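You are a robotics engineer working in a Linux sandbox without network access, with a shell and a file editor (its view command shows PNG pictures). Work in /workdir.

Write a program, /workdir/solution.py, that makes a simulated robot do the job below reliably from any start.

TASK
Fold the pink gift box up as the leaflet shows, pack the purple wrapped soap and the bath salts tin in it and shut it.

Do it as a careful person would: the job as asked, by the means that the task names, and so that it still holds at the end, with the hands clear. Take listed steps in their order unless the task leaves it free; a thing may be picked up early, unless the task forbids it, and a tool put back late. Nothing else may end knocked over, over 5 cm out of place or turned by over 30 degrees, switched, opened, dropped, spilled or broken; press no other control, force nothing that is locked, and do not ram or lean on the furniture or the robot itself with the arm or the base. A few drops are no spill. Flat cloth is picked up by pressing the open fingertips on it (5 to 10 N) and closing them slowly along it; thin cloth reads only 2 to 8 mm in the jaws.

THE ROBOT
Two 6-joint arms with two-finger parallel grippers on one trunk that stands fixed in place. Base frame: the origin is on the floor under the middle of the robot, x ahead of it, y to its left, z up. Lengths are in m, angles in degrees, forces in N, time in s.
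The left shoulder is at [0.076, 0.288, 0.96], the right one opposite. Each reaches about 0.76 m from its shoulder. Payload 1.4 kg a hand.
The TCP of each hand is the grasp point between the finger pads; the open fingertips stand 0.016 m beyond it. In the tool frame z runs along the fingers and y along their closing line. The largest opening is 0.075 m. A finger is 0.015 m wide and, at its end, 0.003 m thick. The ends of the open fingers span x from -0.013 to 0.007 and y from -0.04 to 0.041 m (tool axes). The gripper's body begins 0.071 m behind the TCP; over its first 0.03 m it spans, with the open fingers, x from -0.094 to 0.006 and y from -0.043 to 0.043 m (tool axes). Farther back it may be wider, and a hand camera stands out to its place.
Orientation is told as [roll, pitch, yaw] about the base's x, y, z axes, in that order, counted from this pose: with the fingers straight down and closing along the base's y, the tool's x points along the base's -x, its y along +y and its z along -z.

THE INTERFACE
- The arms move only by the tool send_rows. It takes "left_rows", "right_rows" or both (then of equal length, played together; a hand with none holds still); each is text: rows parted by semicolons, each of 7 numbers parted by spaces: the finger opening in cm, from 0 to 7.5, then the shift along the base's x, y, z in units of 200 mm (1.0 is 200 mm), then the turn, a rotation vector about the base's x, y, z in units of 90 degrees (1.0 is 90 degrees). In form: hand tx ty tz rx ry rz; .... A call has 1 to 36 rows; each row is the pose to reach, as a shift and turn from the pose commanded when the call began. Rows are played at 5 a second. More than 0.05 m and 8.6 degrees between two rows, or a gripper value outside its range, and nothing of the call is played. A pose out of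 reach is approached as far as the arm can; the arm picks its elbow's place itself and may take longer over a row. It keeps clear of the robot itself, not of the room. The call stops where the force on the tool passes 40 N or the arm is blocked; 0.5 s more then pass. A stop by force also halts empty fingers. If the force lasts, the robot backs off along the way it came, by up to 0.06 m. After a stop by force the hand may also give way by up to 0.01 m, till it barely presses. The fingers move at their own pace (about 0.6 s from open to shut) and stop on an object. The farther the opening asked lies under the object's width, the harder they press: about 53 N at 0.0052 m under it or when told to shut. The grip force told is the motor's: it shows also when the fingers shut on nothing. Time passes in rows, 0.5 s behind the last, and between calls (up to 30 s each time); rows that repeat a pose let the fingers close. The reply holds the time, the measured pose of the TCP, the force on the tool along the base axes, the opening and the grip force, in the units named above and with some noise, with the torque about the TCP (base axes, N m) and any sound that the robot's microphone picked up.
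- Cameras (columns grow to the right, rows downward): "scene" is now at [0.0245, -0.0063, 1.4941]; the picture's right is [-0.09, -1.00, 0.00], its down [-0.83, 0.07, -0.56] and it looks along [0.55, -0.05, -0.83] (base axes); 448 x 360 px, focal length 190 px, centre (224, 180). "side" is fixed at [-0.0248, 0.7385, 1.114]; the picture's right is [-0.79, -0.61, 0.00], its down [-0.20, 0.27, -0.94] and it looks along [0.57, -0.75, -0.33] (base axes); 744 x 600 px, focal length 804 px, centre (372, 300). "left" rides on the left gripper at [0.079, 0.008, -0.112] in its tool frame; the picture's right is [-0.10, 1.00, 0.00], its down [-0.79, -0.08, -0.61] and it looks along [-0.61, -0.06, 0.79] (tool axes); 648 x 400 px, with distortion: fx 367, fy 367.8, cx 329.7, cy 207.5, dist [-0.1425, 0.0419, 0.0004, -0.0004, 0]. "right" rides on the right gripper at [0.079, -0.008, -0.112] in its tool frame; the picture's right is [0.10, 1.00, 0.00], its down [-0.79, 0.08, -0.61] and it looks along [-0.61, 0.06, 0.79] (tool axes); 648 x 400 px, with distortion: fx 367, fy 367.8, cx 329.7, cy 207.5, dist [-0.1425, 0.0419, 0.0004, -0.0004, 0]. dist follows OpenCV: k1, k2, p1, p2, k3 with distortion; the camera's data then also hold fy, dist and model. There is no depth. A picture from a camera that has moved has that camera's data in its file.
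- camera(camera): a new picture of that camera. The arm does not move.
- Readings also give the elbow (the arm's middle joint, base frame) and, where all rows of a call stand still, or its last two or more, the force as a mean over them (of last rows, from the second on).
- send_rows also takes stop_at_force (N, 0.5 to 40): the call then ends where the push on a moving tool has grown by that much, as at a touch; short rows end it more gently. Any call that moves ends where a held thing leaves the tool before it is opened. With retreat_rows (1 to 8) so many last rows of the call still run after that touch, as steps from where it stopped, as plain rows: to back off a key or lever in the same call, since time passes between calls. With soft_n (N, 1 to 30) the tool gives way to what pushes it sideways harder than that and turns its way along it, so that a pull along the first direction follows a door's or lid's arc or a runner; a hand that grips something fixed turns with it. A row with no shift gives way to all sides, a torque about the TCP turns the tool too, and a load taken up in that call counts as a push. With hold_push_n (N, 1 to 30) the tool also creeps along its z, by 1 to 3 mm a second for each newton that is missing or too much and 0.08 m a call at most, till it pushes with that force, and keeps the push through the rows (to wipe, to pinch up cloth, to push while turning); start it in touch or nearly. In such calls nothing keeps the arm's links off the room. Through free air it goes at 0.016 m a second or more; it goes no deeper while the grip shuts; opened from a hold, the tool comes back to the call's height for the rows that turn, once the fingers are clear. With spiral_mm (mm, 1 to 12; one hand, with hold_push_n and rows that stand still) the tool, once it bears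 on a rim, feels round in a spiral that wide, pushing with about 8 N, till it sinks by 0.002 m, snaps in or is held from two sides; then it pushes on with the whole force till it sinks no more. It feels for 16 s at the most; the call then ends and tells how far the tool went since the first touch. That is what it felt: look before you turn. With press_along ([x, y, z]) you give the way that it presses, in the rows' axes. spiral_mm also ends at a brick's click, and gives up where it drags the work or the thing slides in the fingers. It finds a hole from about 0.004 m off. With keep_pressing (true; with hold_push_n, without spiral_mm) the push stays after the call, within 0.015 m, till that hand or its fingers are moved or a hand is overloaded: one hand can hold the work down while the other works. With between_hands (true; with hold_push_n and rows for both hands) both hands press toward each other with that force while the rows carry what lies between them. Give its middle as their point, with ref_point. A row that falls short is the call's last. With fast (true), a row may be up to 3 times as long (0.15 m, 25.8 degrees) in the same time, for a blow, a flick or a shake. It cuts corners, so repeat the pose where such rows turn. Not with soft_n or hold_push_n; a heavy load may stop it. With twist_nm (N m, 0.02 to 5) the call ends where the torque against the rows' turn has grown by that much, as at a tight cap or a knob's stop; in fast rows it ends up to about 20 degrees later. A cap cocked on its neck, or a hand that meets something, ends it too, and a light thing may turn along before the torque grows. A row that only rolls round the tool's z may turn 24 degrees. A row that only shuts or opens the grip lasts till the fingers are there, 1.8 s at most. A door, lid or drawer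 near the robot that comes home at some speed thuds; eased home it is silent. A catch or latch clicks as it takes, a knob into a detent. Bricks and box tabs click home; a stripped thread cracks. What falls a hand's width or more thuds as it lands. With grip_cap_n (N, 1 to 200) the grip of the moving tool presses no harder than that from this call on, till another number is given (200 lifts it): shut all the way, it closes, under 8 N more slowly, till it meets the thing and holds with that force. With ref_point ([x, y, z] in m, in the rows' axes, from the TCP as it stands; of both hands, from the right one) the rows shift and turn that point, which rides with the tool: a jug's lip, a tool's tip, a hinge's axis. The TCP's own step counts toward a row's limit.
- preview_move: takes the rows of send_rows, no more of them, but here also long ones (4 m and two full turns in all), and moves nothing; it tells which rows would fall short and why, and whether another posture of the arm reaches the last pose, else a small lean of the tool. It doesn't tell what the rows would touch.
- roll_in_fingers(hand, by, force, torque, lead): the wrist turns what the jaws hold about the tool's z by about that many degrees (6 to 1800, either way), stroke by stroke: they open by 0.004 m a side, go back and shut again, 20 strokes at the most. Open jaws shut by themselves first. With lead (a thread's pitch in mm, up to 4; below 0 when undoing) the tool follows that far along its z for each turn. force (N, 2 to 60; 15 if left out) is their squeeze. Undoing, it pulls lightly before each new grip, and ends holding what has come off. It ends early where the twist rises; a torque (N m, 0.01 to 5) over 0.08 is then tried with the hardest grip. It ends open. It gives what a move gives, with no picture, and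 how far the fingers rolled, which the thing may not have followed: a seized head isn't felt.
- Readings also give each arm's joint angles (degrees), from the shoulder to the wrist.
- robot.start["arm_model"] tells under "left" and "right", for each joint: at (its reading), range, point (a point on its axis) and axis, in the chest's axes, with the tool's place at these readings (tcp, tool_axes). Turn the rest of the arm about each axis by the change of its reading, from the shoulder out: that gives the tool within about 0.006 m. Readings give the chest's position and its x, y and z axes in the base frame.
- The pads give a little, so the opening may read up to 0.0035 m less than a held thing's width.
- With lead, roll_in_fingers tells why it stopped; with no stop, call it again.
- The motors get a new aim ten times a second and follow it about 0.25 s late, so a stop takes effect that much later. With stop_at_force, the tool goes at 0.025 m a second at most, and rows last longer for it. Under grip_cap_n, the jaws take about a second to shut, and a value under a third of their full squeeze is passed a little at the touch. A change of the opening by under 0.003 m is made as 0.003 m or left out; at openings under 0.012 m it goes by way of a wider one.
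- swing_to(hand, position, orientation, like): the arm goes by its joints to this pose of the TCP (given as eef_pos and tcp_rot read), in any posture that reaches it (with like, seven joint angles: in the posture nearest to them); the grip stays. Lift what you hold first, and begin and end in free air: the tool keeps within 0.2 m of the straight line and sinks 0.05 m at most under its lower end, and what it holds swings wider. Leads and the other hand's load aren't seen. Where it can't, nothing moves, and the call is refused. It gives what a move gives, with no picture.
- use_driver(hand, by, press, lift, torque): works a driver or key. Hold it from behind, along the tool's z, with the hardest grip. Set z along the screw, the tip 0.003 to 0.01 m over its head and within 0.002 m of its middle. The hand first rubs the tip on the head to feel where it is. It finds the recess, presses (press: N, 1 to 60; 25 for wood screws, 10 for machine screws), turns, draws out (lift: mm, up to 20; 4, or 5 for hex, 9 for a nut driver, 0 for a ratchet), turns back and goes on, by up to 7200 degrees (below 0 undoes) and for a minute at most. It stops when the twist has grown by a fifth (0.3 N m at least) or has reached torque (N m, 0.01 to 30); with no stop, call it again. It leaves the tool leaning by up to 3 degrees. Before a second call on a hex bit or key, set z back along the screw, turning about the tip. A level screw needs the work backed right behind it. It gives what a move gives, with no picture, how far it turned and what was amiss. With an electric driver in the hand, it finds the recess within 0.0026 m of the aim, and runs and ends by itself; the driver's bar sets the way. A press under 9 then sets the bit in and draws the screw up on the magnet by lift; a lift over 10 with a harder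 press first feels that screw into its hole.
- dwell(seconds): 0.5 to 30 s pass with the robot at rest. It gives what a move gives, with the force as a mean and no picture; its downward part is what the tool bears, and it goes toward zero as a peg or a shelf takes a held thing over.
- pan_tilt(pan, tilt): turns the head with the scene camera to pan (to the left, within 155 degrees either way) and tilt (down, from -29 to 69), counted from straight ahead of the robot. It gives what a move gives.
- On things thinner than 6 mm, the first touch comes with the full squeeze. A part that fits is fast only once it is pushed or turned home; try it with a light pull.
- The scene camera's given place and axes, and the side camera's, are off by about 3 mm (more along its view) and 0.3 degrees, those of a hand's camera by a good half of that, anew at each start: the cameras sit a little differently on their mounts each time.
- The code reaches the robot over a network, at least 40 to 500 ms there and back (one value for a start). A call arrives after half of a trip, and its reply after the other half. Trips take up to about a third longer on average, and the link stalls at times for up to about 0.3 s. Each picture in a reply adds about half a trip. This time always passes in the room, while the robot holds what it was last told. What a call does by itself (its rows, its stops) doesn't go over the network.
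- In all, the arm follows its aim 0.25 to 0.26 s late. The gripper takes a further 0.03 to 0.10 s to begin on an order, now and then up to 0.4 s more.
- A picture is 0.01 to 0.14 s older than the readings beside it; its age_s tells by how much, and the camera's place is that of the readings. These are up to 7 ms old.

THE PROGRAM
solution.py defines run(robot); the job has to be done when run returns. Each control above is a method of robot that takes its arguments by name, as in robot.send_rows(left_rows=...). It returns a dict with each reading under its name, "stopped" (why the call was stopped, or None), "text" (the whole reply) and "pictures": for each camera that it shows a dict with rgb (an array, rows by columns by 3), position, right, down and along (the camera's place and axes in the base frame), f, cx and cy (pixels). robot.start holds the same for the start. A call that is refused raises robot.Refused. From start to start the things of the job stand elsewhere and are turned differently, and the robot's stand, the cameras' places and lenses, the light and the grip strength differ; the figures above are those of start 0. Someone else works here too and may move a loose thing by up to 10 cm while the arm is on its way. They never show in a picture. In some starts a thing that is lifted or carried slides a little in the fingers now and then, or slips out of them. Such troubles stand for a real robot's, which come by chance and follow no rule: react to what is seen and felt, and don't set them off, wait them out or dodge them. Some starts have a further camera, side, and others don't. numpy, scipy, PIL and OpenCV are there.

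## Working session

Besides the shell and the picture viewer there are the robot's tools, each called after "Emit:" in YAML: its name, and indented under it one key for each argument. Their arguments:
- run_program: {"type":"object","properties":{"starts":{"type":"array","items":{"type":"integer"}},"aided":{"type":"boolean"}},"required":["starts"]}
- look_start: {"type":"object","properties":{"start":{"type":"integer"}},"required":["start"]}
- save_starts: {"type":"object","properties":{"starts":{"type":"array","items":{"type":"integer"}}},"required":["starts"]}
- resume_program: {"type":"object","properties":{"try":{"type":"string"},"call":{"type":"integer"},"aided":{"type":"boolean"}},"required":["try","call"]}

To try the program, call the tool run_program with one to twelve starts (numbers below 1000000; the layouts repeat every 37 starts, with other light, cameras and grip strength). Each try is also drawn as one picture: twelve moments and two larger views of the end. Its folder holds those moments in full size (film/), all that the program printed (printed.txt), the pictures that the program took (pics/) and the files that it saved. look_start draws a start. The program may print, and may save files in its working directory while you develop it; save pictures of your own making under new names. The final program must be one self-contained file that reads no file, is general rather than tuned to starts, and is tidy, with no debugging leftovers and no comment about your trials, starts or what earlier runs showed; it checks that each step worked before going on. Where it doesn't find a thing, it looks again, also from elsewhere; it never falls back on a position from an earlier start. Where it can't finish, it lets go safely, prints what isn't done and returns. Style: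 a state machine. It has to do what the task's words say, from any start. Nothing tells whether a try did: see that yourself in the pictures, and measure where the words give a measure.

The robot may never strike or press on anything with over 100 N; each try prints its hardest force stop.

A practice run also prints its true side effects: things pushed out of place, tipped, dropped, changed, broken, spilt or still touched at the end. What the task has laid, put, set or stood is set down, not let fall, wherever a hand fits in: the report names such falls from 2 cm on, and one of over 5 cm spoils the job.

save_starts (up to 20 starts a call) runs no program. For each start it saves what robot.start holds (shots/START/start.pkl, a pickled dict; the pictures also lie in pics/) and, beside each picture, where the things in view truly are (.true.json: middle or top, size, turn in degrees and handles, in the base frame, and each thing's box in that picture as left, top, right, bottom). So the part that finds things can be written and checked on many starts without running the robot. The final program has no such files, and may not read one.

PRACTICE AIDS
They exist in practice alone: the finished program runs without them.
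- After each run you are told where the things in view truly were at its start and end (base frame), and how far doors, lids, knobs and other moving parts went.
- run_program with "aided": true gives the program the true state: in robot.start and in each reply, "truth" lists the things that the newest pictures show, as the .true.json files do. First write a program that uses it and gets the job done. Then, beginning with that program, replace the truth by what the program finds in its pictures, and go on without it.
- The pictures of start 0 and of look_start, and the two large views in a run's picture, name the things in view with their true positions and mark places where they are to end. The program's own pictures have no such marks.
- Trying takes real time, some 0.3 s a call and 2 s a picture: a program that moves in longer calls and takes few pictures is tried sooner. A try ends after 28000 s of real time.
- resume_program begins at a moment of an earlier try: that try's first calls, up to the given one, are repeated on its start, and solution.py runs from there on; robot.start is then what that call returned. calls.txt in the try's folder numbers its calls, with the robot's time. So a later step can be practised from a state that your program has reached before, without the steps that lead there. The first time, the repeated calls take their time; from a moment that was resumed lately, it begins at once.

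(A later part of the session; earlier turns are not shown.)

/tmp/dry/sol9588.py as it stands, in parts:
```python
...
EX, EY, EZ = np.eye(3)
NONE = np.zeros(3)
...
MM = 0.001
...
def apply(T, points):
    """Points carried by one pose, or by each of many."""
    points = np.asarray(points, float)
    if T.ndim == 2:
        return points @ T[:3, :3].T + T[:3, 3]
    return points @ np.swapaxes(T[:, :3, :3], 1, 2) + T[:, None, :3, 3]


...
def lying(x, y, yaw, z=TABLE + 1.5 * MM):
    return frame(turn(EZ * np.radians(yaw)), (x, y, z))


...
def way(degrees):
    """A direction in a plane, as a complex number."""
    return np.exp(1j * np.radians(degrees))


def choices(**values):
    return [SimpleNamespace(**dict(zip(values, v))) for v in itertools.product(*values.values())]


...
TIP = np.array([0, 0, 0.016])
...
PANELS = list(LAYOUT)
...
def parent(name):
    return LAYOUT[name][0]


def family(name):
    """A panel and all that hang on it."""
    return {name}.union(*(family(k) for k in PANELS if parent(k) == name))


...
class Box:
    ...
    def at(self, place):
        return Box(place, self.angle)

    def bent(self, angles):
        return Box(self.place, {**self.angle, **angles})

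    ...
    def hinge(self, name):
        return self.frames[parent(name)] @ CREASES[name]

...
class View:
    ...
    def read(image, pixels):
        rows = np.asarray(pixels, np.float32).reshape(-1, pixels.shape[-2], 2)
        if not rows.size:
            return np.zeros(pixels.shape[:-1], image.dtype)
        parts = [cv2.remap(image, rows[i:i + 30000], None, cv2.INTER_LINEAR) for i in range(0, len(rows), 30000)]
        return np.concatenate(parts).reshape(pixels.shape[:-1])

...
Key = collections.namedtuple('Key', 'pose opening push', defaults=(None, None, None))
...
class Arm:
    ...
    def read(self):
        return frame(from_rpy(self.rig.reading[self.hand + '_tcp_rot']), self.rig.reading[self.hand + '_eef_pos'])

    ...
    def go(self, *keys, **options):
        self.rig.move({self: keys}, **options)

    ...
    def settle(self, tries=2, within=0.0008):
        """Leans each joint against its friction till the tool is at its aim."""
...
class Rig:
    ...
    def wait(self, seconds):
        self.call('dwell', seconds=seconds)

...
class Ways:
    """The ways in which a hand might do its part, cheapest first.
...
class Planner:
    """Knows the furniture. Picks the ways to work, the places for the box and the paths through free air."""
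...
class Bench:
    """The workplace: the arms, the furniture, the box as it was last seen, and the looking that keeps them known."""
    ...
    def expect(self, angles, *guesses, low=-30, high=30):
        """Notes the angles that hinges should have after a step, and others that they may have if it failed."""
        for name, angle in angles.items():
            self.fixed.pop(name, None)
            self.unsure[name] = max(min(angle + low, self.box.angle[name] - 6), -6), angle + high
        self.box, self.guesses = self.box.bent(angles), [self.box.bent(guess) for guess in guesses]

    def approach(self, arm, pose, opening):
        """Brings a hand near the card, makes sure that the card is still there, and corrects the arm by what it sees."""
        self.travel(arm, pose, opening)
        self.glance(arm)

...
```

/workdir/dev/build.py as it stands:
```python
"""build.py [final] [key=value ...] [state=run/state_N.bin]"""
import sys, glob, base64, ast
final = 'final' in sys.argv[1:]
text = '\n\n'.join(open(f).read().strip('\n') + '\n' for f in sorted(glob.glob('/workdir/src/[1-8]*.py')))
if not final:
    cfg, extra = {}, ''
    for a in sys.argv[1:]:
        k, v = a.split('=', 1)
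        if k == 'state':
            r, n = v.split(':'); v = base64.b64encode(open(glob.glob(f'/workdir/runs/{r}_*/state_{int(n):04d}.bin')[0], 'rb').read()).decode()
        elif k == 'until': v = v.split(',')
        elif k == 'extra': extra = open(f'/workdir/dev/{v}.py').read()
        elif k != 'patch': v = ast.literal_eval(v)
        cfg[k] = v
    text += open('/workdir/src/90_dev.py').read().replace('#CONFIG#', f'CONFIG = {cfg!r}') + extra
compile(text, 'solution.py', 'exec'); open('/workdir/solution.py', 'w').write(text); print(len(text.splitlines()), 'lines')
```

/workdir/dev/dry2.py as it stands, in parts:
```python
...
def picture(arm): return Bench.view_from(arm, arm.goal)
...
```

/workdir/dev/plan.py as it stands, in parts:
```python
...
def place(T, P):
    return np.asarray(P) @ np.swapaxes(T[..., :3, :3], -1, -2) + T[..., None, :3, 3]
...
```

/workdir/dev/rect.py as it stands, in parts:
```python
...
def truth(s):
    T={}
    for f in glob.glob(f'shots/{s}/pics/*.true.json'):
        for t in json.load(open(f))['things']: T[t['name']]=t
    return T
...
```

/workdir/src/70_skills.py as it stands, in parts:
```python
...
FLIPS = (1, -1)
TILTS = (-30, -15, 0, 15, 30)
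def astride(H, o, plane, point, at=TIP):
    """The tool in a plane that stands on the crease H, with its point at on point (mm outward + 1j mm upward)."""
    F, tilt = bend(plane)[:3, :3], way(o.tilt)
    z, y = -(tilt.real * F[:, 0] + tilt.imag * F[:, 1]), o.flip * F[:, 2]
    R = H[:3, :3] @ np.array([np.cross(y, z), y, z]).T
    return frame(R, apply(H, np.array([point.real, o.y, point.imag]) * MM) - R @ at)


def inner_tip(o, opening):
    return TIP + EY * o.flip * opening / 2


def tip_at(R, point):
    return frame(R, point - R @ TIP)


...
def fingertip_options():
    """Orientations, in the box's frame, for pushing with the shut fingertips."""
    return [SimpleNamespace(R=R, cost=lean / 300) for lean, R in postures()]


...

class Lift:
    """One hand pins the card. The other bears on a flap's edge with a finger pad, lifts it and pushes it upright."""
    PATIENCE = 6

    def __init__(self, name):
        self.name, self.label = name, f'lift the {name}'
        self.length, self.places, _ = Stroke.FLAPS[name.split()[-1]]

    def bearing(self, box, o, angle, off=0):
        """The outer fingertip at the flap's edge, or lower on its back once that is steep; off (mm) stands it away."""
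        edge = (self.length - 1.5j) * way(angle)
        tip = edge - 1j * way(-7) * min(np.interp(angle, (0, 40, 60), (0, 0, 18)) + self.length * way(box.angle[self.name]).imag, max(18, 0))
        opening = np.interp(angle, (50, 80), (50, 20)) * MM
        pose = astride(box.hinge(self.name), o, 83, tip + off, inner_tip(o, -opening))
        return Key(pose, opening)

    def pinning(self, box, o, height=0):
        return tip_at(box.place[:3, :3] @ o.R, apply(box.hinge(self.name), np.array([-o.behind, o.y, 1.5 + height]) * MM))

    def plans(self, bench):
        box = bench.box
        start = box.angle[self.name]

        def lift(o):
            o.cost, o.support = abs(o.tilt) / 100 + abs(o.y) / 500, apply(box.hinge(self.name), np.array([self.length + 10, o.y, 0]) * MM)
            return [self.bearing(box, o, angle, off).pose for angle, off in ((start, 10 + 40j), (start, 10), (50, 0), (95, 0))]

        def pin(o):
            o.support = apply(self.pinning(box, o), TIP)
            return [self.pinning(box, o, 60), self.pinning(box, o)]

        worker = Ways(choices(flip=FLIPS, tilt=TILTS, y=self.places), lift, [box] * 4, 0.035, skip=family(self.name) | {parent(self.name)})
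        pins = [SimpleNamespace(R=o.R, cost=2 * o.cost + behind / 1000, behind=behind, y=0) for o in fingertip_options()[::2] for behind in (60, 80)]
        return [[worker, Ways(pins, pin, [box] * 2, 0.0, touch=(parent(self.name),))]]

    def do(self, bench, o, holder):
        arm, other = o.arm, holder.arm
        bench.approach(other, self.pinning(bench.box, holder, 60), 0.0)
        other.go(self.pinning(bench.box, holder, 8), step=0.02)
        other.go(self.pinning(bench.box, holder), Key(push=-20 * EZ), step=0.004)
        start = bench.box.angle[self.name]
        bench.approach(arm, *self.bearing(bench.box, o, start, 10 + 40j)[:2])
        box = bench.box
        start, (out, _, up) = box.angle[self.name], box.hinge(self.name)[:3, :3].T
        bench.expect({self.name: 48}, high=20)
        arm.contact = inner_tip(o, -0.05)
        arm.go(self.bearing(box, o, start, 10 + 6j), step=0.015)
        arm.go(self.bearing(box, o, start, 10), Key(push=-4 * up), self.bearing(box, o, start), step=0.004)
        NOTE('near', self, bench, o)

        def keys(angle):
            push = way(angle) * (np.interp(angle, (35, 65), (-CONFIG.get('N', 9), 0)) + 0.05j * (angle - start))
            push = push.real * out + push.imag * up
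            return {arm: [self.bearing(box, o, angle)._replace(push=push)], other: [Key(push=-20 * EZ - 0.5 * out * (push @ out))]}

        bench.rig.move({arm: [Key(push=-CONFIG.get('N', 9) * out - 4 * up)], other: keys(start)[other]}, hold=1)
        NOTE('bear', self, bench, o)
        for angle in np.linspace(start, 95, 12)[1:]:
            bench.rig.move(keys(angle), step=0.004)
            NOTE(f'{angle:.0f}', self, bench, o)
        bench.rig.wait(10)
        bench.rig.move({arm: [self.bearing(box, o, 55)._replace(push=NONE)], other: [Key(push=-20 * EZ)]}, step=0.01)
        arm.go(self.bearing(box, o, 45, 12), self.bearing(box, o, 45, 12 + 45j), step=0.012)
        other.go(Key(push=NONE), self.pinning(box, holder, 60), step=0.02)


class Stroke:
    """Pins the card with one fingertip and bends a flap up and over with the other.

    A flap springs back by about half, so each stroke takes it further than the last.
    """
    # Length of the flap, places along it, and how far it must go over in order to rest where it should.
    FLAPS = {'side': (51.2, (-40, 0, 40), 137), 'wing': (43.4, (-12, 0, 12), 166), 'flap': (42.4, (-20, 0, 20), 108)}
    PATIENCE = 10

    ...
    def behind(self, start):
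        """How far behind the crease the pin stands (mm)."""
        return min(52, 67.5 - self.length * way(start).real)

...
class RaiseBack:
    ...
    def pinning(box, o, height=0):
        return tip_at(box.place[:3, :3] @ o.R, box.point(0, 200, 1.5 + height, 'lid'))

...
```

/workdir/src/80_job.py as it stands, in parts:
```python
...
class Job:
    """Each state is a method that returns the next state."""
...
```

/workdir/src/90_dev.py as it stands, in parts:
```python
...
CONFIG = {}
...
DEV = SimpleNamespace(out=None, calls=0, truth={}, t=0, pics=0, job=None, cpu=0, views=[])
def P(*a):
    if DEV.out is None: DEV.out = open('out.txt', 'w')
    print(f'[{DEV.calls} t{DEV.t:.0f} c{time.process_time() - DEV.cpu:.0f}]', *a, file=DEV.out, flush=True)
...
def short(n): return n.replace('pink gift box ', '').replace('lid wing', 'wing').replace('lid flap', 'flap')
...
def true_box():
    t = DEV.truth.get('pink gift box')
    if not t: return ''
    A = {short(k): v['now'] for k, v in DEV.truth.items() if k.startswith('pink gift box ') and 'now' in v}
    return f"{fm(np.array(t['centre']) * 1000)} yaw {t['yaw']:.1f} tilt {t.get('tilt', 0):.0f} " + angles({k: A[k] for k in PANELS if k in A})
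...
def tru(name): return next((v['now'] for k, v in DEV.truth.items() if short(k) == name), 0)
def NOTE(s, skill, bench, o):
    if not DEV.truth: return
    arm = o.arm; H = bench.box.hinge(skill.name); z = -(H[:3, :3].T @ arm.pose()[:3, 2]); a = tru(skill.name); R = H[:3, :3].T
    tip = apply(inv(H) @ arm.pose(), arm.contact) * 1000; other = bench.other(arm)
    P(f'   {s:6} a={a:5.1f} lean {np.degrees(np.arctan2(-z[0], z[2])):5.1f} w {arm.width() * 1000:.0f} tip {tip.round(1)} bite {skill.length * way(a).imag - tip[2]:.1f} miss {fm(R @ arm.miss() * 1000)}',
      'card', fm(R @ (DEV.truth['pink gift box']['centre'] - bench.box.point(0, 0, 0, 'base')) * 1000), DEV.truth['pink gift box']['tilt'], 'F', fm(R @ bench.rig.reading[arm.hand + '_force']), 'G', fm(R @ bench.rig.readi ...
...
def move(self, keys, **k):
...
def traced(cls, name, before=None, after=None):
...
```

```bash
cd /workdir; cat > dev/x3.py <<'EOF'

def true_look(b):
    arm = b.arms['left']; v = b.rig.picture(); t = DEV.truth['pink gift box']
    b.box = b.box.bent({short(k): v['now'] for k, v in DEV.truth.items() if short(k) in PANELS and 'now' in v}).at(lying(*t['centre'][:2], t['yaw']))
    b.unsure, b.guesses = {}, []; P('TRUE', true_box())
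Bench.look = true_look
TRIALS = list(CONFIG['trials'])
def bend(job, name):
    return Stroke(name) if TRIALS[0][0] == 's' else Lift(name)
def open_steps(job):
    if not TRIALS: raise Stop
    name = {'r': 'right side', 'l': 'left side'}[TRIALS[0][1]]
    if TRIALS[0][0] == 'l': CONFIG['lean'], CONFIG['N'] = TRIALS[0][2:]
    return [bend(job, name)]
Job.open_steps = open_steps
traced(Lift, 'do', None, lambda *a: TRIALS.pop(0))
traced(Stroke, 'do', None, lambda *a: TRIALS.pop(0))
Planner.station = lambda *a: None
EOF
python3 - <<'EOF'
import re
p='/workdir/src/70_skills.py'; s=open(p).read()
a=s.index('    def bearing(self, box, o, angle, off=0):'); b=s.index('    def pinning(self, box, o, height=0):\n        return tip_at(box.place[:3, :3] @ o.R, apply(box.hinge')
s=s[:a]+'''    def bearing(self, box, o, angle, off=0):
        """The outer pad at the flap's edge, or its tip on the flap's back once that is steep; off (mm) stands it away."""
        plane = 90 - CONFIG['lean']
        edge, low = (self.length - 1.5j) * way([angle, box.angle[self.name]])
        bite = max((low.imag + 1.5 - 3 * max(way(plane).real, 0)) / way(plane).imag, np.interp(angle, (35, 65), (0, 15)))
        opening = np.interp(angle, (40, 80), (50, 20)) * MM
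        return Key(astride(box.hinge(self.name), o, plane, edge - bite * way(max(plane, angle)) + off, inner_tip(o, -opening)), opening)

'''+s[b:]
a=s.index("        arm.go(self.bearing(box, o, start, 10 + 6j), step=0.015)"); b=s.index("        bench.rig.wait(10)")
s=s[:a]+'''        arm.go(self.bearing(box, o, start, 5 + 6j), step=0.015, hold=1)
        arm.settle(1)
        arm.go(self.bearing(box, o, start, 5), Key(push=-2 * up), step=0.004)
        NOTE('down', self, bench, o)

        def keys(angle):
            push = way(angle) * (np.interp(angle, (35, 65), (-CONFIG['N'], 0)) + 0.045j * (angle - start))
            push = push.real * out + push.imag * up
            return {arm: [self.bearing(box, o, angle)._replace(push=push)], other: [Key(push=-20 * EZ - 0.5 * out * (push @ out))]}

        bench.rig.move({arm: [self.bearing(box, o, start)._replace(push=-CONFIG['N'] * out - 2 * up)], other: keys(start)[other]}, step=0.002, hold=1)
        NOTE('bear', self, bench, o)
        for angle in np.linspace(start, 95, 12)[1:]:
            bench.rig.move(keys(angle), step=0.004)
            NOTE(f'{angle:.0f}', self, bench, o)
            if tru(self.name) < angle - 25:
                break
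        else:
    '''+s[b:]
open(p,'w').write(s)
EOF
python3 dev/build.py state=071:46 extra=x3 moves=0 "trials=[('l','r',-3,4.5),('s','r'),('l','r',25,4),('s','l'),('s','l'),('l','l',5,4)]"
```

```text
2370 lines
```

Emit:
resume_program:
  try: "071_start2"
  call: 46
  aided: true

```text
start 2: the program ran to its end; ended at 122 s after 0 calls; force stops 0; side effects: none; picture: runs/072_start2/film.png
truly, at the start (base frame, m): pink gift box middle [0.426, 0.262, 0.721], turned -176.0 degrees; purple wrapped soap middle [0.491, -0.143, 0.734], turned -78.0 degrees; pink gift box inside top [0.426, 0.261, 0.723], turned -176.0 degrees; bath salts tin middle [0.406, -0.155, 0.734], turned -82.0 degrees; pink gift box right back ear middle [0.326, 0.159, 0.721], turned to 0.0 degrees (shut 90.0, open 0.0); pink gift box right side middle [0.319, 0.256, 0.721], turned to -0.0 degrees (shut 90.0, open 0.0); pink gift box right lid wing middle [0.342, 0.064, 0.721], turned to 0.0 degrees (shut 90.0, open 0.0); pink gift box back wall middle [0.432, 0.165, 0.721], turned to -0.0 degrees (shut 90.0, open 0.0); pink gift box right front ear middle [0.313, 0.353, 0.721], turned to -0.0 degrees (shut 90.0, open 0.0); pink gift box lid middle [0.438, 0.073, 0.721], turned to 0.0 degrees (shut 90.0, open 0.0); pink gift box front wall middle [0.42, 0.359, 0.721], turned to -0.0 degrees (shut 90.0, open 0.0); pink gift box wall top middle [0.418, 0.388, 0.721], turned to -0.0 degrees (shut 90.0, open 0.0); pink gift box lid flap middle [0.444, -0.014, 0.721], turned to 0.0 degrees (shut 90.0, open 0.0); pink gift box left back ear middle [0.539, 0.173, 0.721], turned to 0.0 degrees (shut 90.0, open 0.0); pink gift box inner wall middle [0.416, 0.417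, 0.721], turned to -0.0 degrees (shut 90.0, open 0.0); pink gift box left side middle [0.533, 0.269, 0.721], turned to -0.0 degrees (shut 90.0, open 0.0)
truly, at the end (base frame, m): pink gift box middle [0.426, 0.262, 0.721], turned -176.0 degrees; purple wrapped soap middle [0.491, -0.143, 0.734], turned -78.0 degrees; pink gift box inside top [0.426, 0.261, 0.723], turned -176.0 degrees; bath salts tin middle [0.406, -0.155, 0.734], turned -82.0 degrees; pink gift box lid middle [0.438, 0.073, 0.721], turned to 0.0 degrees (shut 90.0, open 0.0); pink gift box right lid wing middle [0.342, 0.064, 0.721], turned to 0.0 degrees (shut 90.0, open 0.0); pink gift box back wall middle [0.432, 0.165, 0.721], turned to -0.0 degrees (shut 90.0, open 0.0); pink gift box lid flap middle [0.444, -0.014, 0.721], turned to 0.0 degrees (shut 90.0, open 0.0); pink gift box right back ear middle [0.326, 0.159, 0.721], turned to 0.0 degrees (shut 90.0, open 0.0); pink gift box left lid wing middle [0.534, 0.076, 0.721], turned to 0.0 degrees (shut 90.0, open 0.0); pink gift box left back ear middle [0.539, 0.173, 0.721], turned to 0.0 degrees (shut 90.0, open 0.0); pink gift box right side middle [0.319, 0.256, 0.721], turned to -0.0 degrees (shut 90.0, open 0.0); pink gift box right front ear middle [0.313, 0.353, 0.721], turned to -0.0 degrees (shut 90.0, open 0.0); black soap tray middle [0.449, -0.149, 0.724], turned -82.0 degrees; pink gift box inner wall middle [0.416, 0.417, 0.721], turned to -0.0 degrees (shut 90.0, open 0.0); pink gift box left side middle [0.533, 0.269, 0.721], turned to -0.0 degrees (shut 90.0, open 0.0)
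truly, parts that move: pink gift box right back ear turns from 90 (shut) to 0 (open) degrees: 0 at the start, 0 to 0 on the way, 0 at the end; pink gift box right side turns from 90 (shut) to 0 (open) degrees: -0 at the start, -0 to -0 on the way, -0 at the end; pink gift box right lid wing turns from 90 (shut) to 0 (open) degrees: 0 at the start, 0 to 0 on the way, 0 at the end; pink gift box back wall turns from 90 (shut) to 0 (open) degrees: -0 at the start, -0 to -0 on the way, -0 at the end; pink gift box right front ear turns from 90 (shut) to 0 (open) degrees: -0 at the start, -0 to -0 on the way, -0 at the end; pink gift box lid turns from 90 (shut) to 0 (open) degrees: 0 at the start, 0 to 0 on the way, 0 at the end; pink gift box front wall turns from 90 (shut) to 0 (open) degrees: -0 at the start, -0 to -0 on the way, -0 at the end; pink gift box wall top turns from 90 (shut) to 0 (open) degrees: -0 at the start, -0 to -0 on the way, -0 at the end
CRASH           ~~~~~~~^^^^^^^^^^^^^^^^^^^^^^^^^^^^^^^^^^^^^^^^^^^^^^^^^^^^^^^^^^^^^^^^^^^^^^^^^^^^^^^^^^^^^^^^^^^^^^^^^^^^
  File "solution.py", line 1397, in astride
    F, tilt = bend(plane)[:3, :3], way(o.tilt)
              ~~~~^^^^^^^
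TypeError: bend() missing 1 required positional argument: 'name'
```

```bash
cd /workdir; grep -v glance runs/072_start2/out.txt | cut -c1-170 | sed 's/^\[[^]]*\] *//'
```

```text
CRASH Traceback (most recent call last):
  File "solution.py", line 2349, in run
    DEV.job.run()
    ~~~~~~~~~~~^^
  File "solution.py", line 2080, in run
    state = state()
  File "solution.py", line 2276, in new
    r = old(self, *a, **k)
  File "solution.py", line 2156, in choose
    plans = skill.plans(bench)
  File "solution.py", line 1539, in plans
    worker = Ways(choices(flip=FLIPS, tilt=TILTS, y=self.places), lift, [box] * 4, 0.035, skip=family(self.name) | {parent(self.name)})
  File "solution.py", line 935, in __init__
    poses, room = np.array([trace(option) for option in options]), np.full(len(options), 9.0)
                            ~~~~~^^^^^^^^
  File "solution.py", line 1533, in lift
    return [self.bearing(box, o, angle, off).pose for angle, off in ((start, 10 + 40j), (start, 10), (50, 0), (95, 0))]
            ~~~~~~~~~~~~^^^^^^^^^^^^^^^^^^^^
  File "solution.py", line 1522, in bearing
    return Key(astride(box.hinge(self.name), o, plane, edge - bite * way(max(plane, angle)) + off, inner_tip(o, -opening)), opening)
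               ~~~~~~~^^^^^^^^^^^^^^^^^^^^^^^^^^^^^^^^^^^^^^^^^^^^^^^^^^^^^^^^^^^^^^^^^^^^^^^^^^^^^^^^^^^^^^^^^^^^^^^^^^^^
  File "solution.py", line 1397, in astride
    F, tilt = bend(plane)[:3, :3], way(o.tilt)
              ~~~~^^^^^^^
TypeError: bend() missing 1 required positional argument: 'name'

END 426,262,721 yaw -176.0 tilt 0  {} setbacks 0
```

```bash
cd /workdir; sed -i 's/def bend(job, name)/def xbend(job, name)/; s/\[bend(job, name)\]/[xbend(job, name)]/' dev/x3.py; python3 dev/build.py state=071:46 extra=x3 moves=0 "trials=[('l','r',-3,4.5),('s','r'),('l','r',20,4),('s','l'),('s','l'),('l','l',5,4)]"
```

```text
2370 lines
```

Emit:
resume_program:
  try: "071_start2"
  call: 46
  aided: true

```text
start 2: the program ran to its end; ended at 338 s after 101 calls; force stops 0; side effects: none; picture: runs/073_start2/film.png
truly, at the start (base frame, m): pink gift box middle [0.426, 0.262, 0.721], turned -176.0 degrees; purple wrapped soap middle [0.491, -0.143, 0.734], turned -78.0 degrees; pink gift box inside top [0.426, 0.261, 0.723], turned -176.0 degrees; bath salts tin middle [0.406, -0.155, 0.734], turned -82.0 degrees; pink gift box right back ear middle [0.326, 0.159, 0.721], turned to 0.0 degrees (shut 90.0, open 0.0); pink gift box right side middle [0.319, 0.256, 0.721], turned to -0.0 degrees (shut 90.0, open 0.0); pink gift box right lid wing middle [0.342, 0.064, 0.721], turned to 0.0 degrees (shut 90.0, open 0.0); pink gift box back wall middle [0.432, 0.165, 0.721], turned to -0.0 degrees (shut 90.0, open 0.0); pink gift box right front ear middle [0.313, 0.353, 0.721], turned to -0.0 degrees (shut 90.0, open 0.0); pink gift box lid middle [0.438, 0.073, 0.721], turned to 0.0 degrees (shut 90.0, open 0.0); pink gift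 box front wall middle [0.42, 0.359, 0.721], turned to -0.0 degrees (shut 90.0, open 0.0); pink gift box wall top middle [0.418, 0.388, 0.721], turned to -0.0 degrees (shut 90.0, open 0.0); pink gift box lid flap middle [0.444, -0.014, 0.721], turned to 0.0 degrees (shut 90.0, open 0.0); pink gift box left back ear middle [0.539, 0.173, 0.721], turned to 0.0 degrees (shut 90.0, open 0.0); pink gift box inner wall middle [0.416, 0.417, 0.721], turned to -0.0 degrees (shut 90.0, open 0.0); pink gift box left side middle [0.533, 0.269, 0.721], turned to -0.0 degrees (shut 90.0, open 0.0)
truly, at the end (base frame, m): pink gift box middle [0.425, 0.264, 0.722], turned -179.0 degrees; purple wrapped soap middle [0.491, -0.143, 0.734], turned -78.0 degrees; pink gift box inside top [0.425, 0.262, 0.723], turned -179.0 degrees; bath salts tin middle [0.406, -0.155, 0.734], turned -82.0 degrees; pink gift box left side middle [0.523, 0.266, 0.741], turned to 49.4 degrees (shut 90.0, open 0.0); pink gift box back wall middle [0.426, 0.167, 0.722], turned to -0.0 degrees (shut 90.0, open 0.0); pink gift box left back ear middle [0.525, 0.169, 0.741], turned to 0.0 degrees (shut 90.0, open 0.0); pink gift box left front ear middle [0.521, 0.363, 0.741], turned to 0.0 degrees (shut 90.0, open 0.0); pink gift box right side middle [0.318, 0.262, 0.725], turned to 8.5 degrees (shut 90.0, open 0.0); pink gift box front wall middle [0.423, 0.361, 0.722], turned to 0.0 degrees (shut 90.0, open 0.0); pink gift box right back ear middle [0.32, 0.165, 0.725], turned to 0.0 degrees (shut 90.0, open 0.0); pink gift box wall top middle [0.422, 0.39, 0.722], turned to -0.0 degrees (shut 90.0, open 0.0); pink gift box right front ear middle [0.316, 0.359, 0.725], turned to -0.0 degrees (shut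 90.0, open 0.0); pink gift box inner wall middle [0.422, 0.418, 0.722], turned to -0.0 degrees (shut 90.0, open 0.0); pink gift box lid middle [0.428, 0.075, 0.722], turned to -0.0 degrees (shut 90.0, open 0.0); gift box leaflet middle [0.714, 0.143, 0.853], turned -96.0 degrees
truly, parts that move: pink gift box right back ear turns from 90 (shut) to 0 (open) degrees: 0 at the start, 0 to 0 on the way, 0 at the end; pink gift box right side turns from 90 (shut) to 0 (open) degrees: -0 at the start, -0 to 25.4 on the way, 8.5 at the end; pink gift box right lid wing turns from 90 (shut) to 0 (open) degrees: 0 at the start, 0 to 0 on the way, 0 at the end; pink gift box back wall turns from 90 (shut) to 0 (open) degrees: -0 at the start, -0 to -0 on the way, -0 at the end; pink gift box right front ear turns from 90 (shut) to 0 (open) degrees: -0 at the start, -0 to -0 on the way, -0 at the end; pink gift box lid turns from 90 (shut) to 0 (open) degrees: 0 at the start, 0 to 0 on the way, -0 at the end; pink gift box front wall turns from 90 (shut) to 0 (open) degrees: -0 at the start, -0 to -0 on the way, 0 at the end; pink gift box wall top turns from 90 (shut) to 0 (open) degrees: -0 at the start, -0 to -0 on the way, -0 at the end
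```

```bash
cd /workdir; grep -v glance runs/073_start2/out.txt | cut -c1-170 | sed 's/^\[[^]]*\] *//'
```

```text
== WORK lift the right side left flip=-1 tilt=0 y=-40 cost=0.08 | right cost=0.49 behind=80 y=0
down   a=  0.0 lean   2.9 w 50 tip [ 55.5 -40.8   0.8] bite -0.8 miss 1,1,-2 card 1,2,0 0 F 3,0,9 G 0,1,7 miss -1,-1,2
bear   a= -0.0 lean  -4.4 w 50 tip [ 12.2 -43.8  -0.2] bite 0.2 miss 39,4,-1 card 1,2,0 0 F 3,-1,2 G 2,3,8 miss -2,-1,2
9      a=  0.0 lean  -5.6 w 50 tip [  6.3 -43.9   9.9] bite -9.9 miss 45,4,-4 card 1,2,0 0 F -1,-1,-2 G 1,2,8 miss -2,-1,2
17     a=  0.0 lean  -5.8 w 50 tip [  4.2 -43.8  17.1] bite -17.1 miss 45,4,-3 card 1,2,0 0 F 1,0,-2 G 1,4,8 miss -2,-1,2
26     a=  0.0 lean  -5.7 w 50 tip [  2.8 -43.9  24.6] bite -24.6 miss 44,4,-4 card 1,2,0 0 F 0,-1,-2 G 1,3,9 miss -2,-1,2
TRUE 426,262,722 yaw -176.0 tilt 0 
== WORK fold the right side left flip=-1 tilt=0 y=0 most=35 cost=0.40
TRUE 425,263,722 yaw -176.0 tilt 0 rs=8
== WORK lift the right side left flip=-1 tilt=-30 y=-40 cost=0.41 | right cost=0.39 behind=60 y=0
down   a=  7.9 lean -19.8 w 50 tip [ 55.5 -40.7  -0.3] bite 7.4 miss -2,1,0 card 0,1,0 0 F 2,1,4 G -1,-1,8 miss -2,-1,3
bear   a=  8.2 lean -20.2 w 50 tip [ 47.4 -42.5  -0.4] bite 7.7 miss 1,2,0 card 0,1,0 0 F 6,-3,5 G -3,-1,9 miss -3,0,3
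16     a= 15.8 lean -20.3 w 50 tip [ 43.9 -44.    6.2] bite 7.7 miss 4,4,0 card -1,1,0 0 F 3,-2,-3 G -3,0,8 miss -2,0,3
24     a= 20.0 lean -20.5 w 50 tip [ 40.5 -45.3  10.1] bite 7.4 miss 5,5,3 card -3,1,0 0 F 4,0,-3 G -1,0,8 miss -1,0,3
31     a= 25.0 lean -20.9 w 50 tip [ 36.9 -47.2  15.5] bite 6.1 miss 5,7,4 card -5,2,0 0 F 3,-1,-3 G -1,-1,7 miss 0,0,3
39     a= 25.4 lean -20.5 w 50 tip [ 35.  -47.3  20.5] bite 1.5 miss 3,7,5 card -7,3,0 0 F 4,0,-3 G 1,3,8 miss 1,0,3
47     a=  8.5 lean -23.2 w 45 tip [ 19.4 -50.7  30.6] bite -23.0 miss 17,11,-1 card -7,3,0 0 F 0,0,-1 G 2,4,9 miss 1,0,3
TRUE 432,263,722 yaw -180.0 tilt 0 rs=8
== WORK fold the left side left flip=1 tilt=0 y=0 most=42 cost=0.06
TRUE 427,263,722 yaw -179.0 tilt 0 rs=8
== WORK fold the left side left flip=1 tilt=0 y=0 most=42 cost=0.05
TRUE 428,263,722 yaw -179.0 tilt 0 rs=8 ls=8
== WORK lift the left side left flip=1 tilt=0 y=0 cost=0.04 | right cost=0.41 behind=80 y=0
down   a=  8.0 lean  -4.9 w 50 tip [55.  -0.1 -3.5] bite 10.6 miss 0,0,2 card -1,-1,0 0 F -6,0,4 G -1,-3,8 miss 2,2,2
bear   a=  8.0 lean  -5.4 w 50 tip [46.5 -0.2 -3.2] bite 10.4 miss 4,0,2 card -1,-1,0 0 F 3,0,2 G -3,-4,8 miss 0,2,2
16     a= 11.6 lean  -5.3 w 50 tip [46.2 -0.3  0.2] bite 10.1 miss 3,0,5 card -1,-1,0 0 F 8,1,-1 G -3,-6,9 miss 0,2,2
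24     a= 18.6 lean  -5.2 w 50 tip [45.  -0.   6.4] bite 9.9 miss 2,0,6 card -1,-1,0 0 F 8,0,-3 G -3,-4,9 miss 1,2,2
32     a= 24.1 lean  -5.1 w 50 tip [43.  -0.1 11.1] bite 9.8 miss 1,0,8 card -1,-1,0 0 F 11,0,-2 G -3,-4,9 miss 1,2,2
40     a= 28.3 lean  -5.1 w 50 tip [40.6  0.8 14.7] bite 9.6 miss -1,-1,10 card -2,-1,0 0 F 6,0,-3 G -3,-4,10 miss 1,2,2
48     a= 33.7 lean  -4.5 w 45 tip [40.3  0.6 19.1] bite 9.3 miss -2,-1,11 card -3,-1,0 0 F 6,0,-3 G 0,1,10 miss 2,2,2
55     a= 37.8 lean  -3.7 w 39 tip [40.9  0.9 25.9] bite 5.5 miss -6,-1,5 card -3,0,0 0 F 7,0,-2 G 0,2,10 miss 2,2,2
63     a= 41.8 lean  -2.9 w 32 tip [41.9  0.9 29.3] bite 4.8 miss -10,-1,1 card -4,0,0 0 F 8,0,-2 G -2,-2,9 miss 2,2,2
71     a= 48.3 lean  -2.2 w 27 tip [40.4  0.8 34.3] bite 3.9 miss -12,-1,-2 card -4,0,0 0 F 5,0,-1 G -2,-2,8 miss 2,1,2
79     a= 54.8 lean  -2.0 w 21 tip [38.1  0.8 37.7] bite 4.1 miss -14,-1,-4 card -4,0,0 0 F 7,1,0 G -2,-1,9 miss 2,1,2
87     a= 64.8 lean  -2.1 w 21 tip [30.5  0.9 41.7] bite 4.6 miss -12,-1,-7 card -4,0,0 0 F 7,0,0 G -1,-1,9 miss 2,1,2
95     a= 80.4 lean  -4.0 w 21 tip [17.4  0.6 39.8] bite 10.7 miss -4,-1,-5 card -4,0,0 0 F 6,0,1 G 0,-1,10 miss 2,1,2
TRUE 425,264,722 yaw -179.0 tilt 0 rs=8 ls=49
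STOP
END 425,264,722 yaw -179.0 tilt 0 rs=8 ls=49 {'lift the right side': 2, 'fold the right side': 1, 'fold the left side': 2, 'lift the left side': 1} setbacks
```

```bash
cd /workdir; python3 - <<'EOF'
p='/workdir/src/70_skills.py'; s=open(p).read()
a=s.index('class Lift:'); b=s.index('class Stroke:')
s=s[:a]+'''class Lift:
    """One hand pins the card. The other bears on a flap's raised edge with a finger pad, lifts it and pushes it upright."""
    PATIENCE = 5

    def __init__(self, name):
        self.name, self.label = name, f'lift the {name}'
        self.length = Stroke.FLAPS[name.split()[-1]][0]

    def bearing(self, box, o, angle, off=0):
        """The outer pad at the flap's edge, or its tip on the flap's back once that is steep; off (mm) stands it away."""
        plane = 90 - o.lean
        edge, low = (self.length - 1.5j) * way(np.array([angle, box.angle[self.name]]))
        bite = max((low.imag + 1.5 - 3 * way(plane).real) / way(plane).imag, np.interp(angle, (20, 65), (0, 15)))
        opening = np.interp(angle, (40, 80), (45, 20)) * MM
        return Key(astride(box.hinge(self.name), o, plane, edge - bite * way(max(plane, angle)) + off, inner_tip(o, -opening)), opening)

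    def pinning(self, box, o, height=0):
        return tip_at(box.place[:3, :3] @ o.R, apply(box.hinge(self.name), np.array([-o.behind, 0, 1.5 + height]) * MM))

    def plans(self, bench):
        box = bench.box
        start = box.angle[self.name]

        def lift(o):
            o.cost = abs(o.tilt) / 100 + abs(o.y) / 300 + (35 - o.lean) / 300
            return [self.bearing(box, o, angle, off).pose for angle, off in ((start, 10 + 40j), (start, 5), (50, 0), (100, 0))]

        def pin(o):
            o.support = apply(self.pinning(box, o), TIP)
            return [self.pinning(box, o, 60), self.pinning(box, o)]

        worker = Ways(choices(flip=FLIPS, tilt=TILTS, y=(-12, 0, 12), lean=(5, 20, 35)), lift, [box] * 4, 0.035,
                      skip=family(self.name) | {parent(self.name)})
        pins = [SimpleNamespace(R=o.R, cost=o.cost + behind / 1000, behind=behind) for o in fingertip_options()[::2] for behind in (60, 80)]
        return [[worker, Ways(pins, pin, [box] * 2, 0.0, touch=(parent(self.name),))]]

    def do(self, bench, o, holder):
        arm, other = o.arm, holder.arm
        bench.approach(other, self.pinning(bench.box, holder, 60), 0.0)
        other.go(self.pinning(bench.box, holder, 8), step=0.02)
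        other.go(self.pinning(bench.box, holder), Key(push=-20 * EZ), step=0.004)
        bench.approach(arm, *self.bearing(bench.box, o, bench.box.angle[self.name], 10 + 40j)[:2])
        box = bench.box
        start, (out, _, up) = box.angle[self.name], box.hinge(self.name)[:3, :3].T

        def keys(angle, lifting):
            push = way(angle) * (np.interp(angle + o.lean, (55, 95), (-CONFIG.get('N', 6), 0)) + 1j * lifting)
            push = push.real * out + push.imag * up
            return self.bearing(box, o, angle)._replace(push=push), Key(push=-20 * EZ - 0.7 * out * (push @ out))

        def sweep(steps, **options):
            bench.rig.move(dict(zip((arm, other), zip(*(keys(*step) for step in steps)))), **options)

        bench.expect({self.name: 52}, high=20)
        arm.contact = inner_tip(o, -0.04)
        arm.go(self.bearing(box, o, start, 6 + 6j), step=0.015, hold=1)
        arm.go(self.bearing(box, o, start, 6), Key(push=-3 * up), step=0.004)
        NOTE('down', self, bench, o)
        sweep([(start, -2)], step=0.002, hold=1)
        NOTE('bear', self, bench, o)
        for angle in np.linspace(start, 100, 7)[1:]:
            sweep([(a, min(1.5, (a - start) / 10) + 0.04 * (a - start)) for a in np.linspace(angle - (100 - start) / 6, angle, 4)[1:]], step=0.005)
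            NOTE(f'{angle:.0f}', self, bench, o)
        bench.rig.wait(10)
        bench.rig.move({arm: [self.bearing(box, o, 55)._replace(push=NONE)], other: [Key(push=-20 * EZ)]}, step=0.01)
        arm.go(self.bearing(box, o, 45, 12), self.bearing(box, o, 45, 12 + 45j), step=0.012)
        other.go(Key(push=NONE), self.pinning(box, holder, 60), step=0.02)


'''+s[b:]
s=s.replace("        return min(52, 67.5 - self.length * way(start).real)","        return min(52, 67.5 - self.length * way(start).real) if start > 30 else CONFIG.get('b', 9)")
open(p,'w').write(s)
p='/workdir/dev/x3.py'; s=open(p).read()
s=s.replace("if TRIALS[0][0] == 'l': CONFIG['lean'], CONFIG['N'] = TRIALS[0][2:]","CONFIG['N' if TRIALS[0][0] == 'l' else 'b'] = TRIALS[0][2]")
open(p,'w').write(s)
EOF
python3 dev/build.py state=071:46 extra=x3 moves=0 "trials=[('s','r',8),('s','r',8),('l','r',6),('s','r',8),('s','l',5),('l','l',6),('s','l',8)]"
```

```text
2369 lines
```

Emit:
resume_program:
  try: "071_start2"
  call: 46
  aided: true

```text
start 2: the program ran to its end; ended at 347 s after 104 calls; force stops 0; side effects: none; picture: runs/074_start2/film.png
truly, at the start (base frame, m): pink gift box middle [0.426, 0.262, 0.721], turned -176.0 degrees; purple wrapped soap middle [0.491, -0.143, 0.734], turned -78.0 degrees; pink gift box inside top [0.426, 0.261, 0.723], turned -176.0 degrees; bath salts tin middle [0.406, -0.155, 0.734], turned -82.0 degrees; pink gift box right back ear middle [0.326, 0.159, 0.721], turned to 0.0 degrees (shut 90.0, open 0.0); pink gift box right side middle [0.319, 0.256, 0.721], turned to -0.0 degrees (shut 90.0, open 0.0); pink gift box right lid wing middle [0.342, 0.064, 0.721], turned to 0.0 degrees (shut 90.0, open 0.0); pink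 gift box back wall middle [0.432, 0.165, 0.721], turned to -0.0 degrees (shut 90.0, open 0.0); pink gift box right front ear middle [0.313, 0.353, 0.721], turned to -0.0 degrees (shut 90.0, open 0.0); pink gift box lid middle [0.438, 0.073, 0.721], turned to 0.0 degrees (shut 90.0, open 0.0); pink gift box front wall middle [0.42, 0.359, 0.721], turned to -0.0 degrees (shut 90.0, open 0.0); pink gift box wall top middle [0.418, 0.388, 0.721], turned to -0.0 degrees (shut 90.0, open 0.0); pink gift box lid flap middle [0.444, -0.014, 0.721], turned to 0.0 degrees (shut 90.0, open 0.0); pink gift box left back ear middle [0.539, 0.173, 0.721], turned to 0.0 degrees (shut 90.0, open 0.0); pink gift box inner wall middle [0.416, 0.417, 0.721], turned to -0.0 degrees (shut 90.0, open 0.0); pink gift box left side middle [0.533, 0.269, 0.721], turned to -0.0 degrees (shut 90.0, open 0.0)
truly, at the end (base frame, m): pink gift box middle [0.459, 0.261, 0.722], turned -180.0 degrees; purple wrapped soap middle [0.491, -0.143, 0.734], turned -78.0 degrees; pink gift box inside top [0.459, 0.259, 0.723], turned -180.0 degrees; bath salts tin middle [0.406, -0.155, 0.734], turned -82.0 degrees; pink gift box right front ear middle [0.366, 0.358, 0.745], turned to 0.0 degrees (shut 90.0, open 0.0); pink gift box right side middle [0.367, 0.261, 0.745], turned to 65.4 degrees (shut 90.0, open 0.0); pink gift box inner wall middle [0.458, 0.416, 0.722], turned to -0.0 degrees (shut 90.0, open 0.0); pink gift box wall top middle [0.458, 0.387, 0.722], turned to -0.0 degrees (shut 90.0, open 0.0); pink gift box front wall middle [0.458, 0.358, 0.722], turned to 0.0 degrees (shut 90.0, open 0.0); pink gift box right back ear middle [0.367, 0.164, 0.745], turned to -0.0 degrees (shut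 90.0, open 0.0); pink gift box left front ear middle [0.565, 0.359, 0.722], turned to 0.1 degrees (shut 90.0, open 0.0); pink gift box back wall middle [0.459, 0.164, 0.722], turned to 0.0 degrees (shut 90.0, open 0.0); black soap tray middle [0.449, -0.149, 0.724], turned -82.0 degrees; pink gift box left side middle [0.566, 0.261, 0.722], turned to 0.1 degrees (shut 90.0, open 0.0); pink gift box right lid wing middle [0.363, 0.068, 0.722], turned to 0.0 degrees (shut 90.0, open 0.0); pink gift box left back ear middle [0.566, 0.165, 0.722], turned to 0.0 degrees (shut 90.0, open 0.0)
truly, parts that move: pink gift box right back ear turns from 90 (shut) to 0 (open) degrees: 0 at the start, 0 to 0 on the way, -0 at the end; pink gift box right side turns from 90 (shut) to 0 (open) degrees: -0 at the start, -0 to 111.6 on the way, 65.4 at the end; pink gift box right lid wing turns from 90 (shut) to 0 (open) degrees: 0 at the start, 0 to 0 on the way, 0 at the end; pink gift box back wall turns from 90 (shut) to 0 (open) degrees: -0 at the start, -0 to -0 on the way, 0 at the end; pink gift box right front ear turns from 90 (shut) to 0 (open) degrees: -0 at the start, -0 to -0 on the way, 0 at the end; pink gift box lid turns from 90 (shut) to 0 (open) degrees: 0 at the start, -0.1 to 0 on the way, -0 at the end; pink gift box front wall turns from 90 (shut) to 0 (open) degrees: -0 at the start, -0 to 0.4 on the way, 0 at the end; pink gift box wall top turns from 90 (shut) to 0 (open) degrees: -0 at the start, -0 to -0 on the way, -0 at the end
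Setback: stopped in row 3 (right hand): the arm was blocked (hand on something outside)
Setback: the box is not as it was
Setback: no way to lift the left side
Setback: no way to lift the left side
Setback: no way to lift the left side
Setback: no way to lift the left side
Setback: no way to lift the left side
Not done: lift the left side and all that follows.
```

```bash
cd /workdir; grep -v glance runs/074_start2/out.txt | cut -c1-170 | sed 's/^\[[^]]*\] *//'
```

```text
== WORK fold the right side left flip=-1 tilt=0 y=0 most=35 cost=0.35
TRUE 426,263,722 yaw -176.0 tilt 0 rs=11
== WORK fold the right side left flip=-1 tilt=-15 y=0 most=42 cost=0.33
TRUE 426,263,722 yaw -176.0 tilt 0 rs=23
== WORK lift the right side left flip=-1 tilt=0 y=-12 lean=5 cost=0.16 | right cost=0.54 behind=60
down   a= 16.4 lean  -4.7 w 45 tip [ 51.9 -10.4  -2.1] bite 16.6 miss -2,-2,1 card 0,0,0 0 F 2,-2,5 G -1,1,8 miss 0,-1,3
bear   a= 18.8 lean  -5.2 w 45 tip [ 42.2 -12.1  -3.6] bite 20.1 miss 1,0,3 card 0,0,0 0 F 6,0,2 G -1,0,8 miss -1,0,2
36     a= 40.5 lean  -6.9 w 45 tip [ 28.6 -12.3  10.9] bite 22.3 miss 10,0,-2 card -3,1,0 0 F 5,0,-1 G -1,1,8 miss -1,0,2
stopped: stopped in row 3 (right hand): the arm was blocked (hand on something outside); the comman
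PRINT Setback: stopped in row 3 (right hand): the arm was blocked (hand on something outside)
TRUE 448,262,722 yaw -178.0 tilt 0 rs=26
== WORK lift the right side left flip=-1 tilt=0 y=-12 lean=20 cost=0.14 | right cost=0.81 behind=60
down   a= 26.4 lean -18.9 w 44 tip [ 48.1 -12.3  -3.1] bite 25.8 miss -6,0,3 card 1,0,0 0 F 0,1,5 G 0,-1,8 miss 0,-2,3
bear   a= 31.1 lean -20.9 w 45 tip [ 30.9 -14.3  -0.3] bite 26.8 miss 5,2,1 card 0,0,0 0 F 4,0,1 G 1,3,7 miss -3,0,3
39     a= 57.8 lean -23.9 w 45 tip [ 11.3 -15.4  15.8] bite 27.5 miss 19,3,-6 card 0,0,0 0 F 4,1,-2 G 2,3,8 miss -3,1,3
51     a= 61.5 lean -22.6 w 38 tip [ 13.8 -14.6  19.6] bite 25.4 miss 12,3,-3 card 0,0,0 0 F 3,0,-4 G 1,1,7 miss -3,1,3
63     a= 65.4 lean -20.9 w 31 tip [ 15.9 -13.9  21.9] bite 24.7 miss 5,2,0 card -1,0,0 0 F 2,-1,-5 G -1,-1,7 miss -2,0,2
75     a= 70.2 lean -20.2 w 23 tip [ 16.  -13.5  23.3] bite 24.9 miss 1,1,0 card -1,0,0 0 F 4,-1,-4 G 2,2,8 miss -2,0,3
88     a= 70.2 lean -20.3 w 20 tip [ 10.  -13.2  23.8] bite 24.4 miss 2,1,1 card -8,1,0 0 F 5,-1,1 G -3,-2,5 miss 0,0,2
100    a= 71.9 lean -19.6 w 20 tip [  7.9 -12.6  22.9] bite 25.8 miss -2,1,1 card -9,1,0 0 F 6,-1,0 G -1,0,7 miss 0,0,2
TRUE 459,261,722 yaw -180.0 tilt 0 rs=41
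== WORK fold the right side left flip=-1 tilt=0 y=0 most=28 cost=0.09
TRUE 459,261,722 yaw -180.0 tilt 0 rs=66
== WORK fold the left side left flip=1 tilt=0 y=0 most=42 cost=0.10
PRINT Setback: the box is not as it was
TRUE 459,261,722 yaw -180.0 tilt 0 rs=66
== WORK fold the left side left flip=1 tilt=0 y=0 most=42 cost=0.10
TRUE 459,261,722 yaw -180.0 tilt 0 rs=65
PRINT Setback: no way to lift the left side
SURVEY 460,262,721 yaw -179.7 rs=65 | true 459,261,722 yaw -180.0 tilt 0 rs=65 | edge 260,16 {'leaflet': '754,142,757', 'tray': '452,-147,733'}
TRUE 459,261,722 yaw -180.0 tilt 0 rs=65
PRINT Setback: no way to lift the left side
SURVEY 460,262,721 yaw -179.4 rs=65 | true 459,261,722 yaw -180.0 tilt 0 rs=65 | edge 260,15 {'leaflet': '754,140,757', 'tray': '451,-148,733'}
TRUE 459,261,722 yaw -180.0 tilt 0 rs=65
PRINT Setback: no way to lift the left side
SURVEY 460,261,721 yaw -179.7 rs=65 | true 459,261,722 yaw -180.0 tilt 0 rs=65 | edge 260,4 {'leaflet': '754,141,757', 'tray': '452,-148,733'}
TRUE 459,261,722 yaw -180.0 tilt 0 rs=65
PRINT Setback: no way to lift the left side
SURVEY 460,261,721 yaw -179.8 rs=65 | true 459,261,722 yaw -180.0 tilt 0 rs=65 | edge 260,16 {'leaflet': '754,142,757', 'tray': '450,-147,733'}
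TRUE 459,261,722 yaw -180.0 tilt 0 rs=65
PRINT Setback: no way to lift the left side
SURVEY 460,262,721 yaw -179.6 rs=65 | true 459,261,722 yaw -180.0 tilt 0 rs=65 | edge 260,12 {'leaflet': '754,140,757', 'tray': '452,-149,733'}
TRUE 459,261,722 yaw -180.0 tilt 0 rs=65
== give_up
PRINT Not done: lift the left side and all that follows.
END 459,261,722 yaw -180.0 tilt 0 rs=65 {'fold the right side': 3, 'lift the right side': 2, 'fold the left side': 2, 'lift the left side': 5} setbacks 7
```

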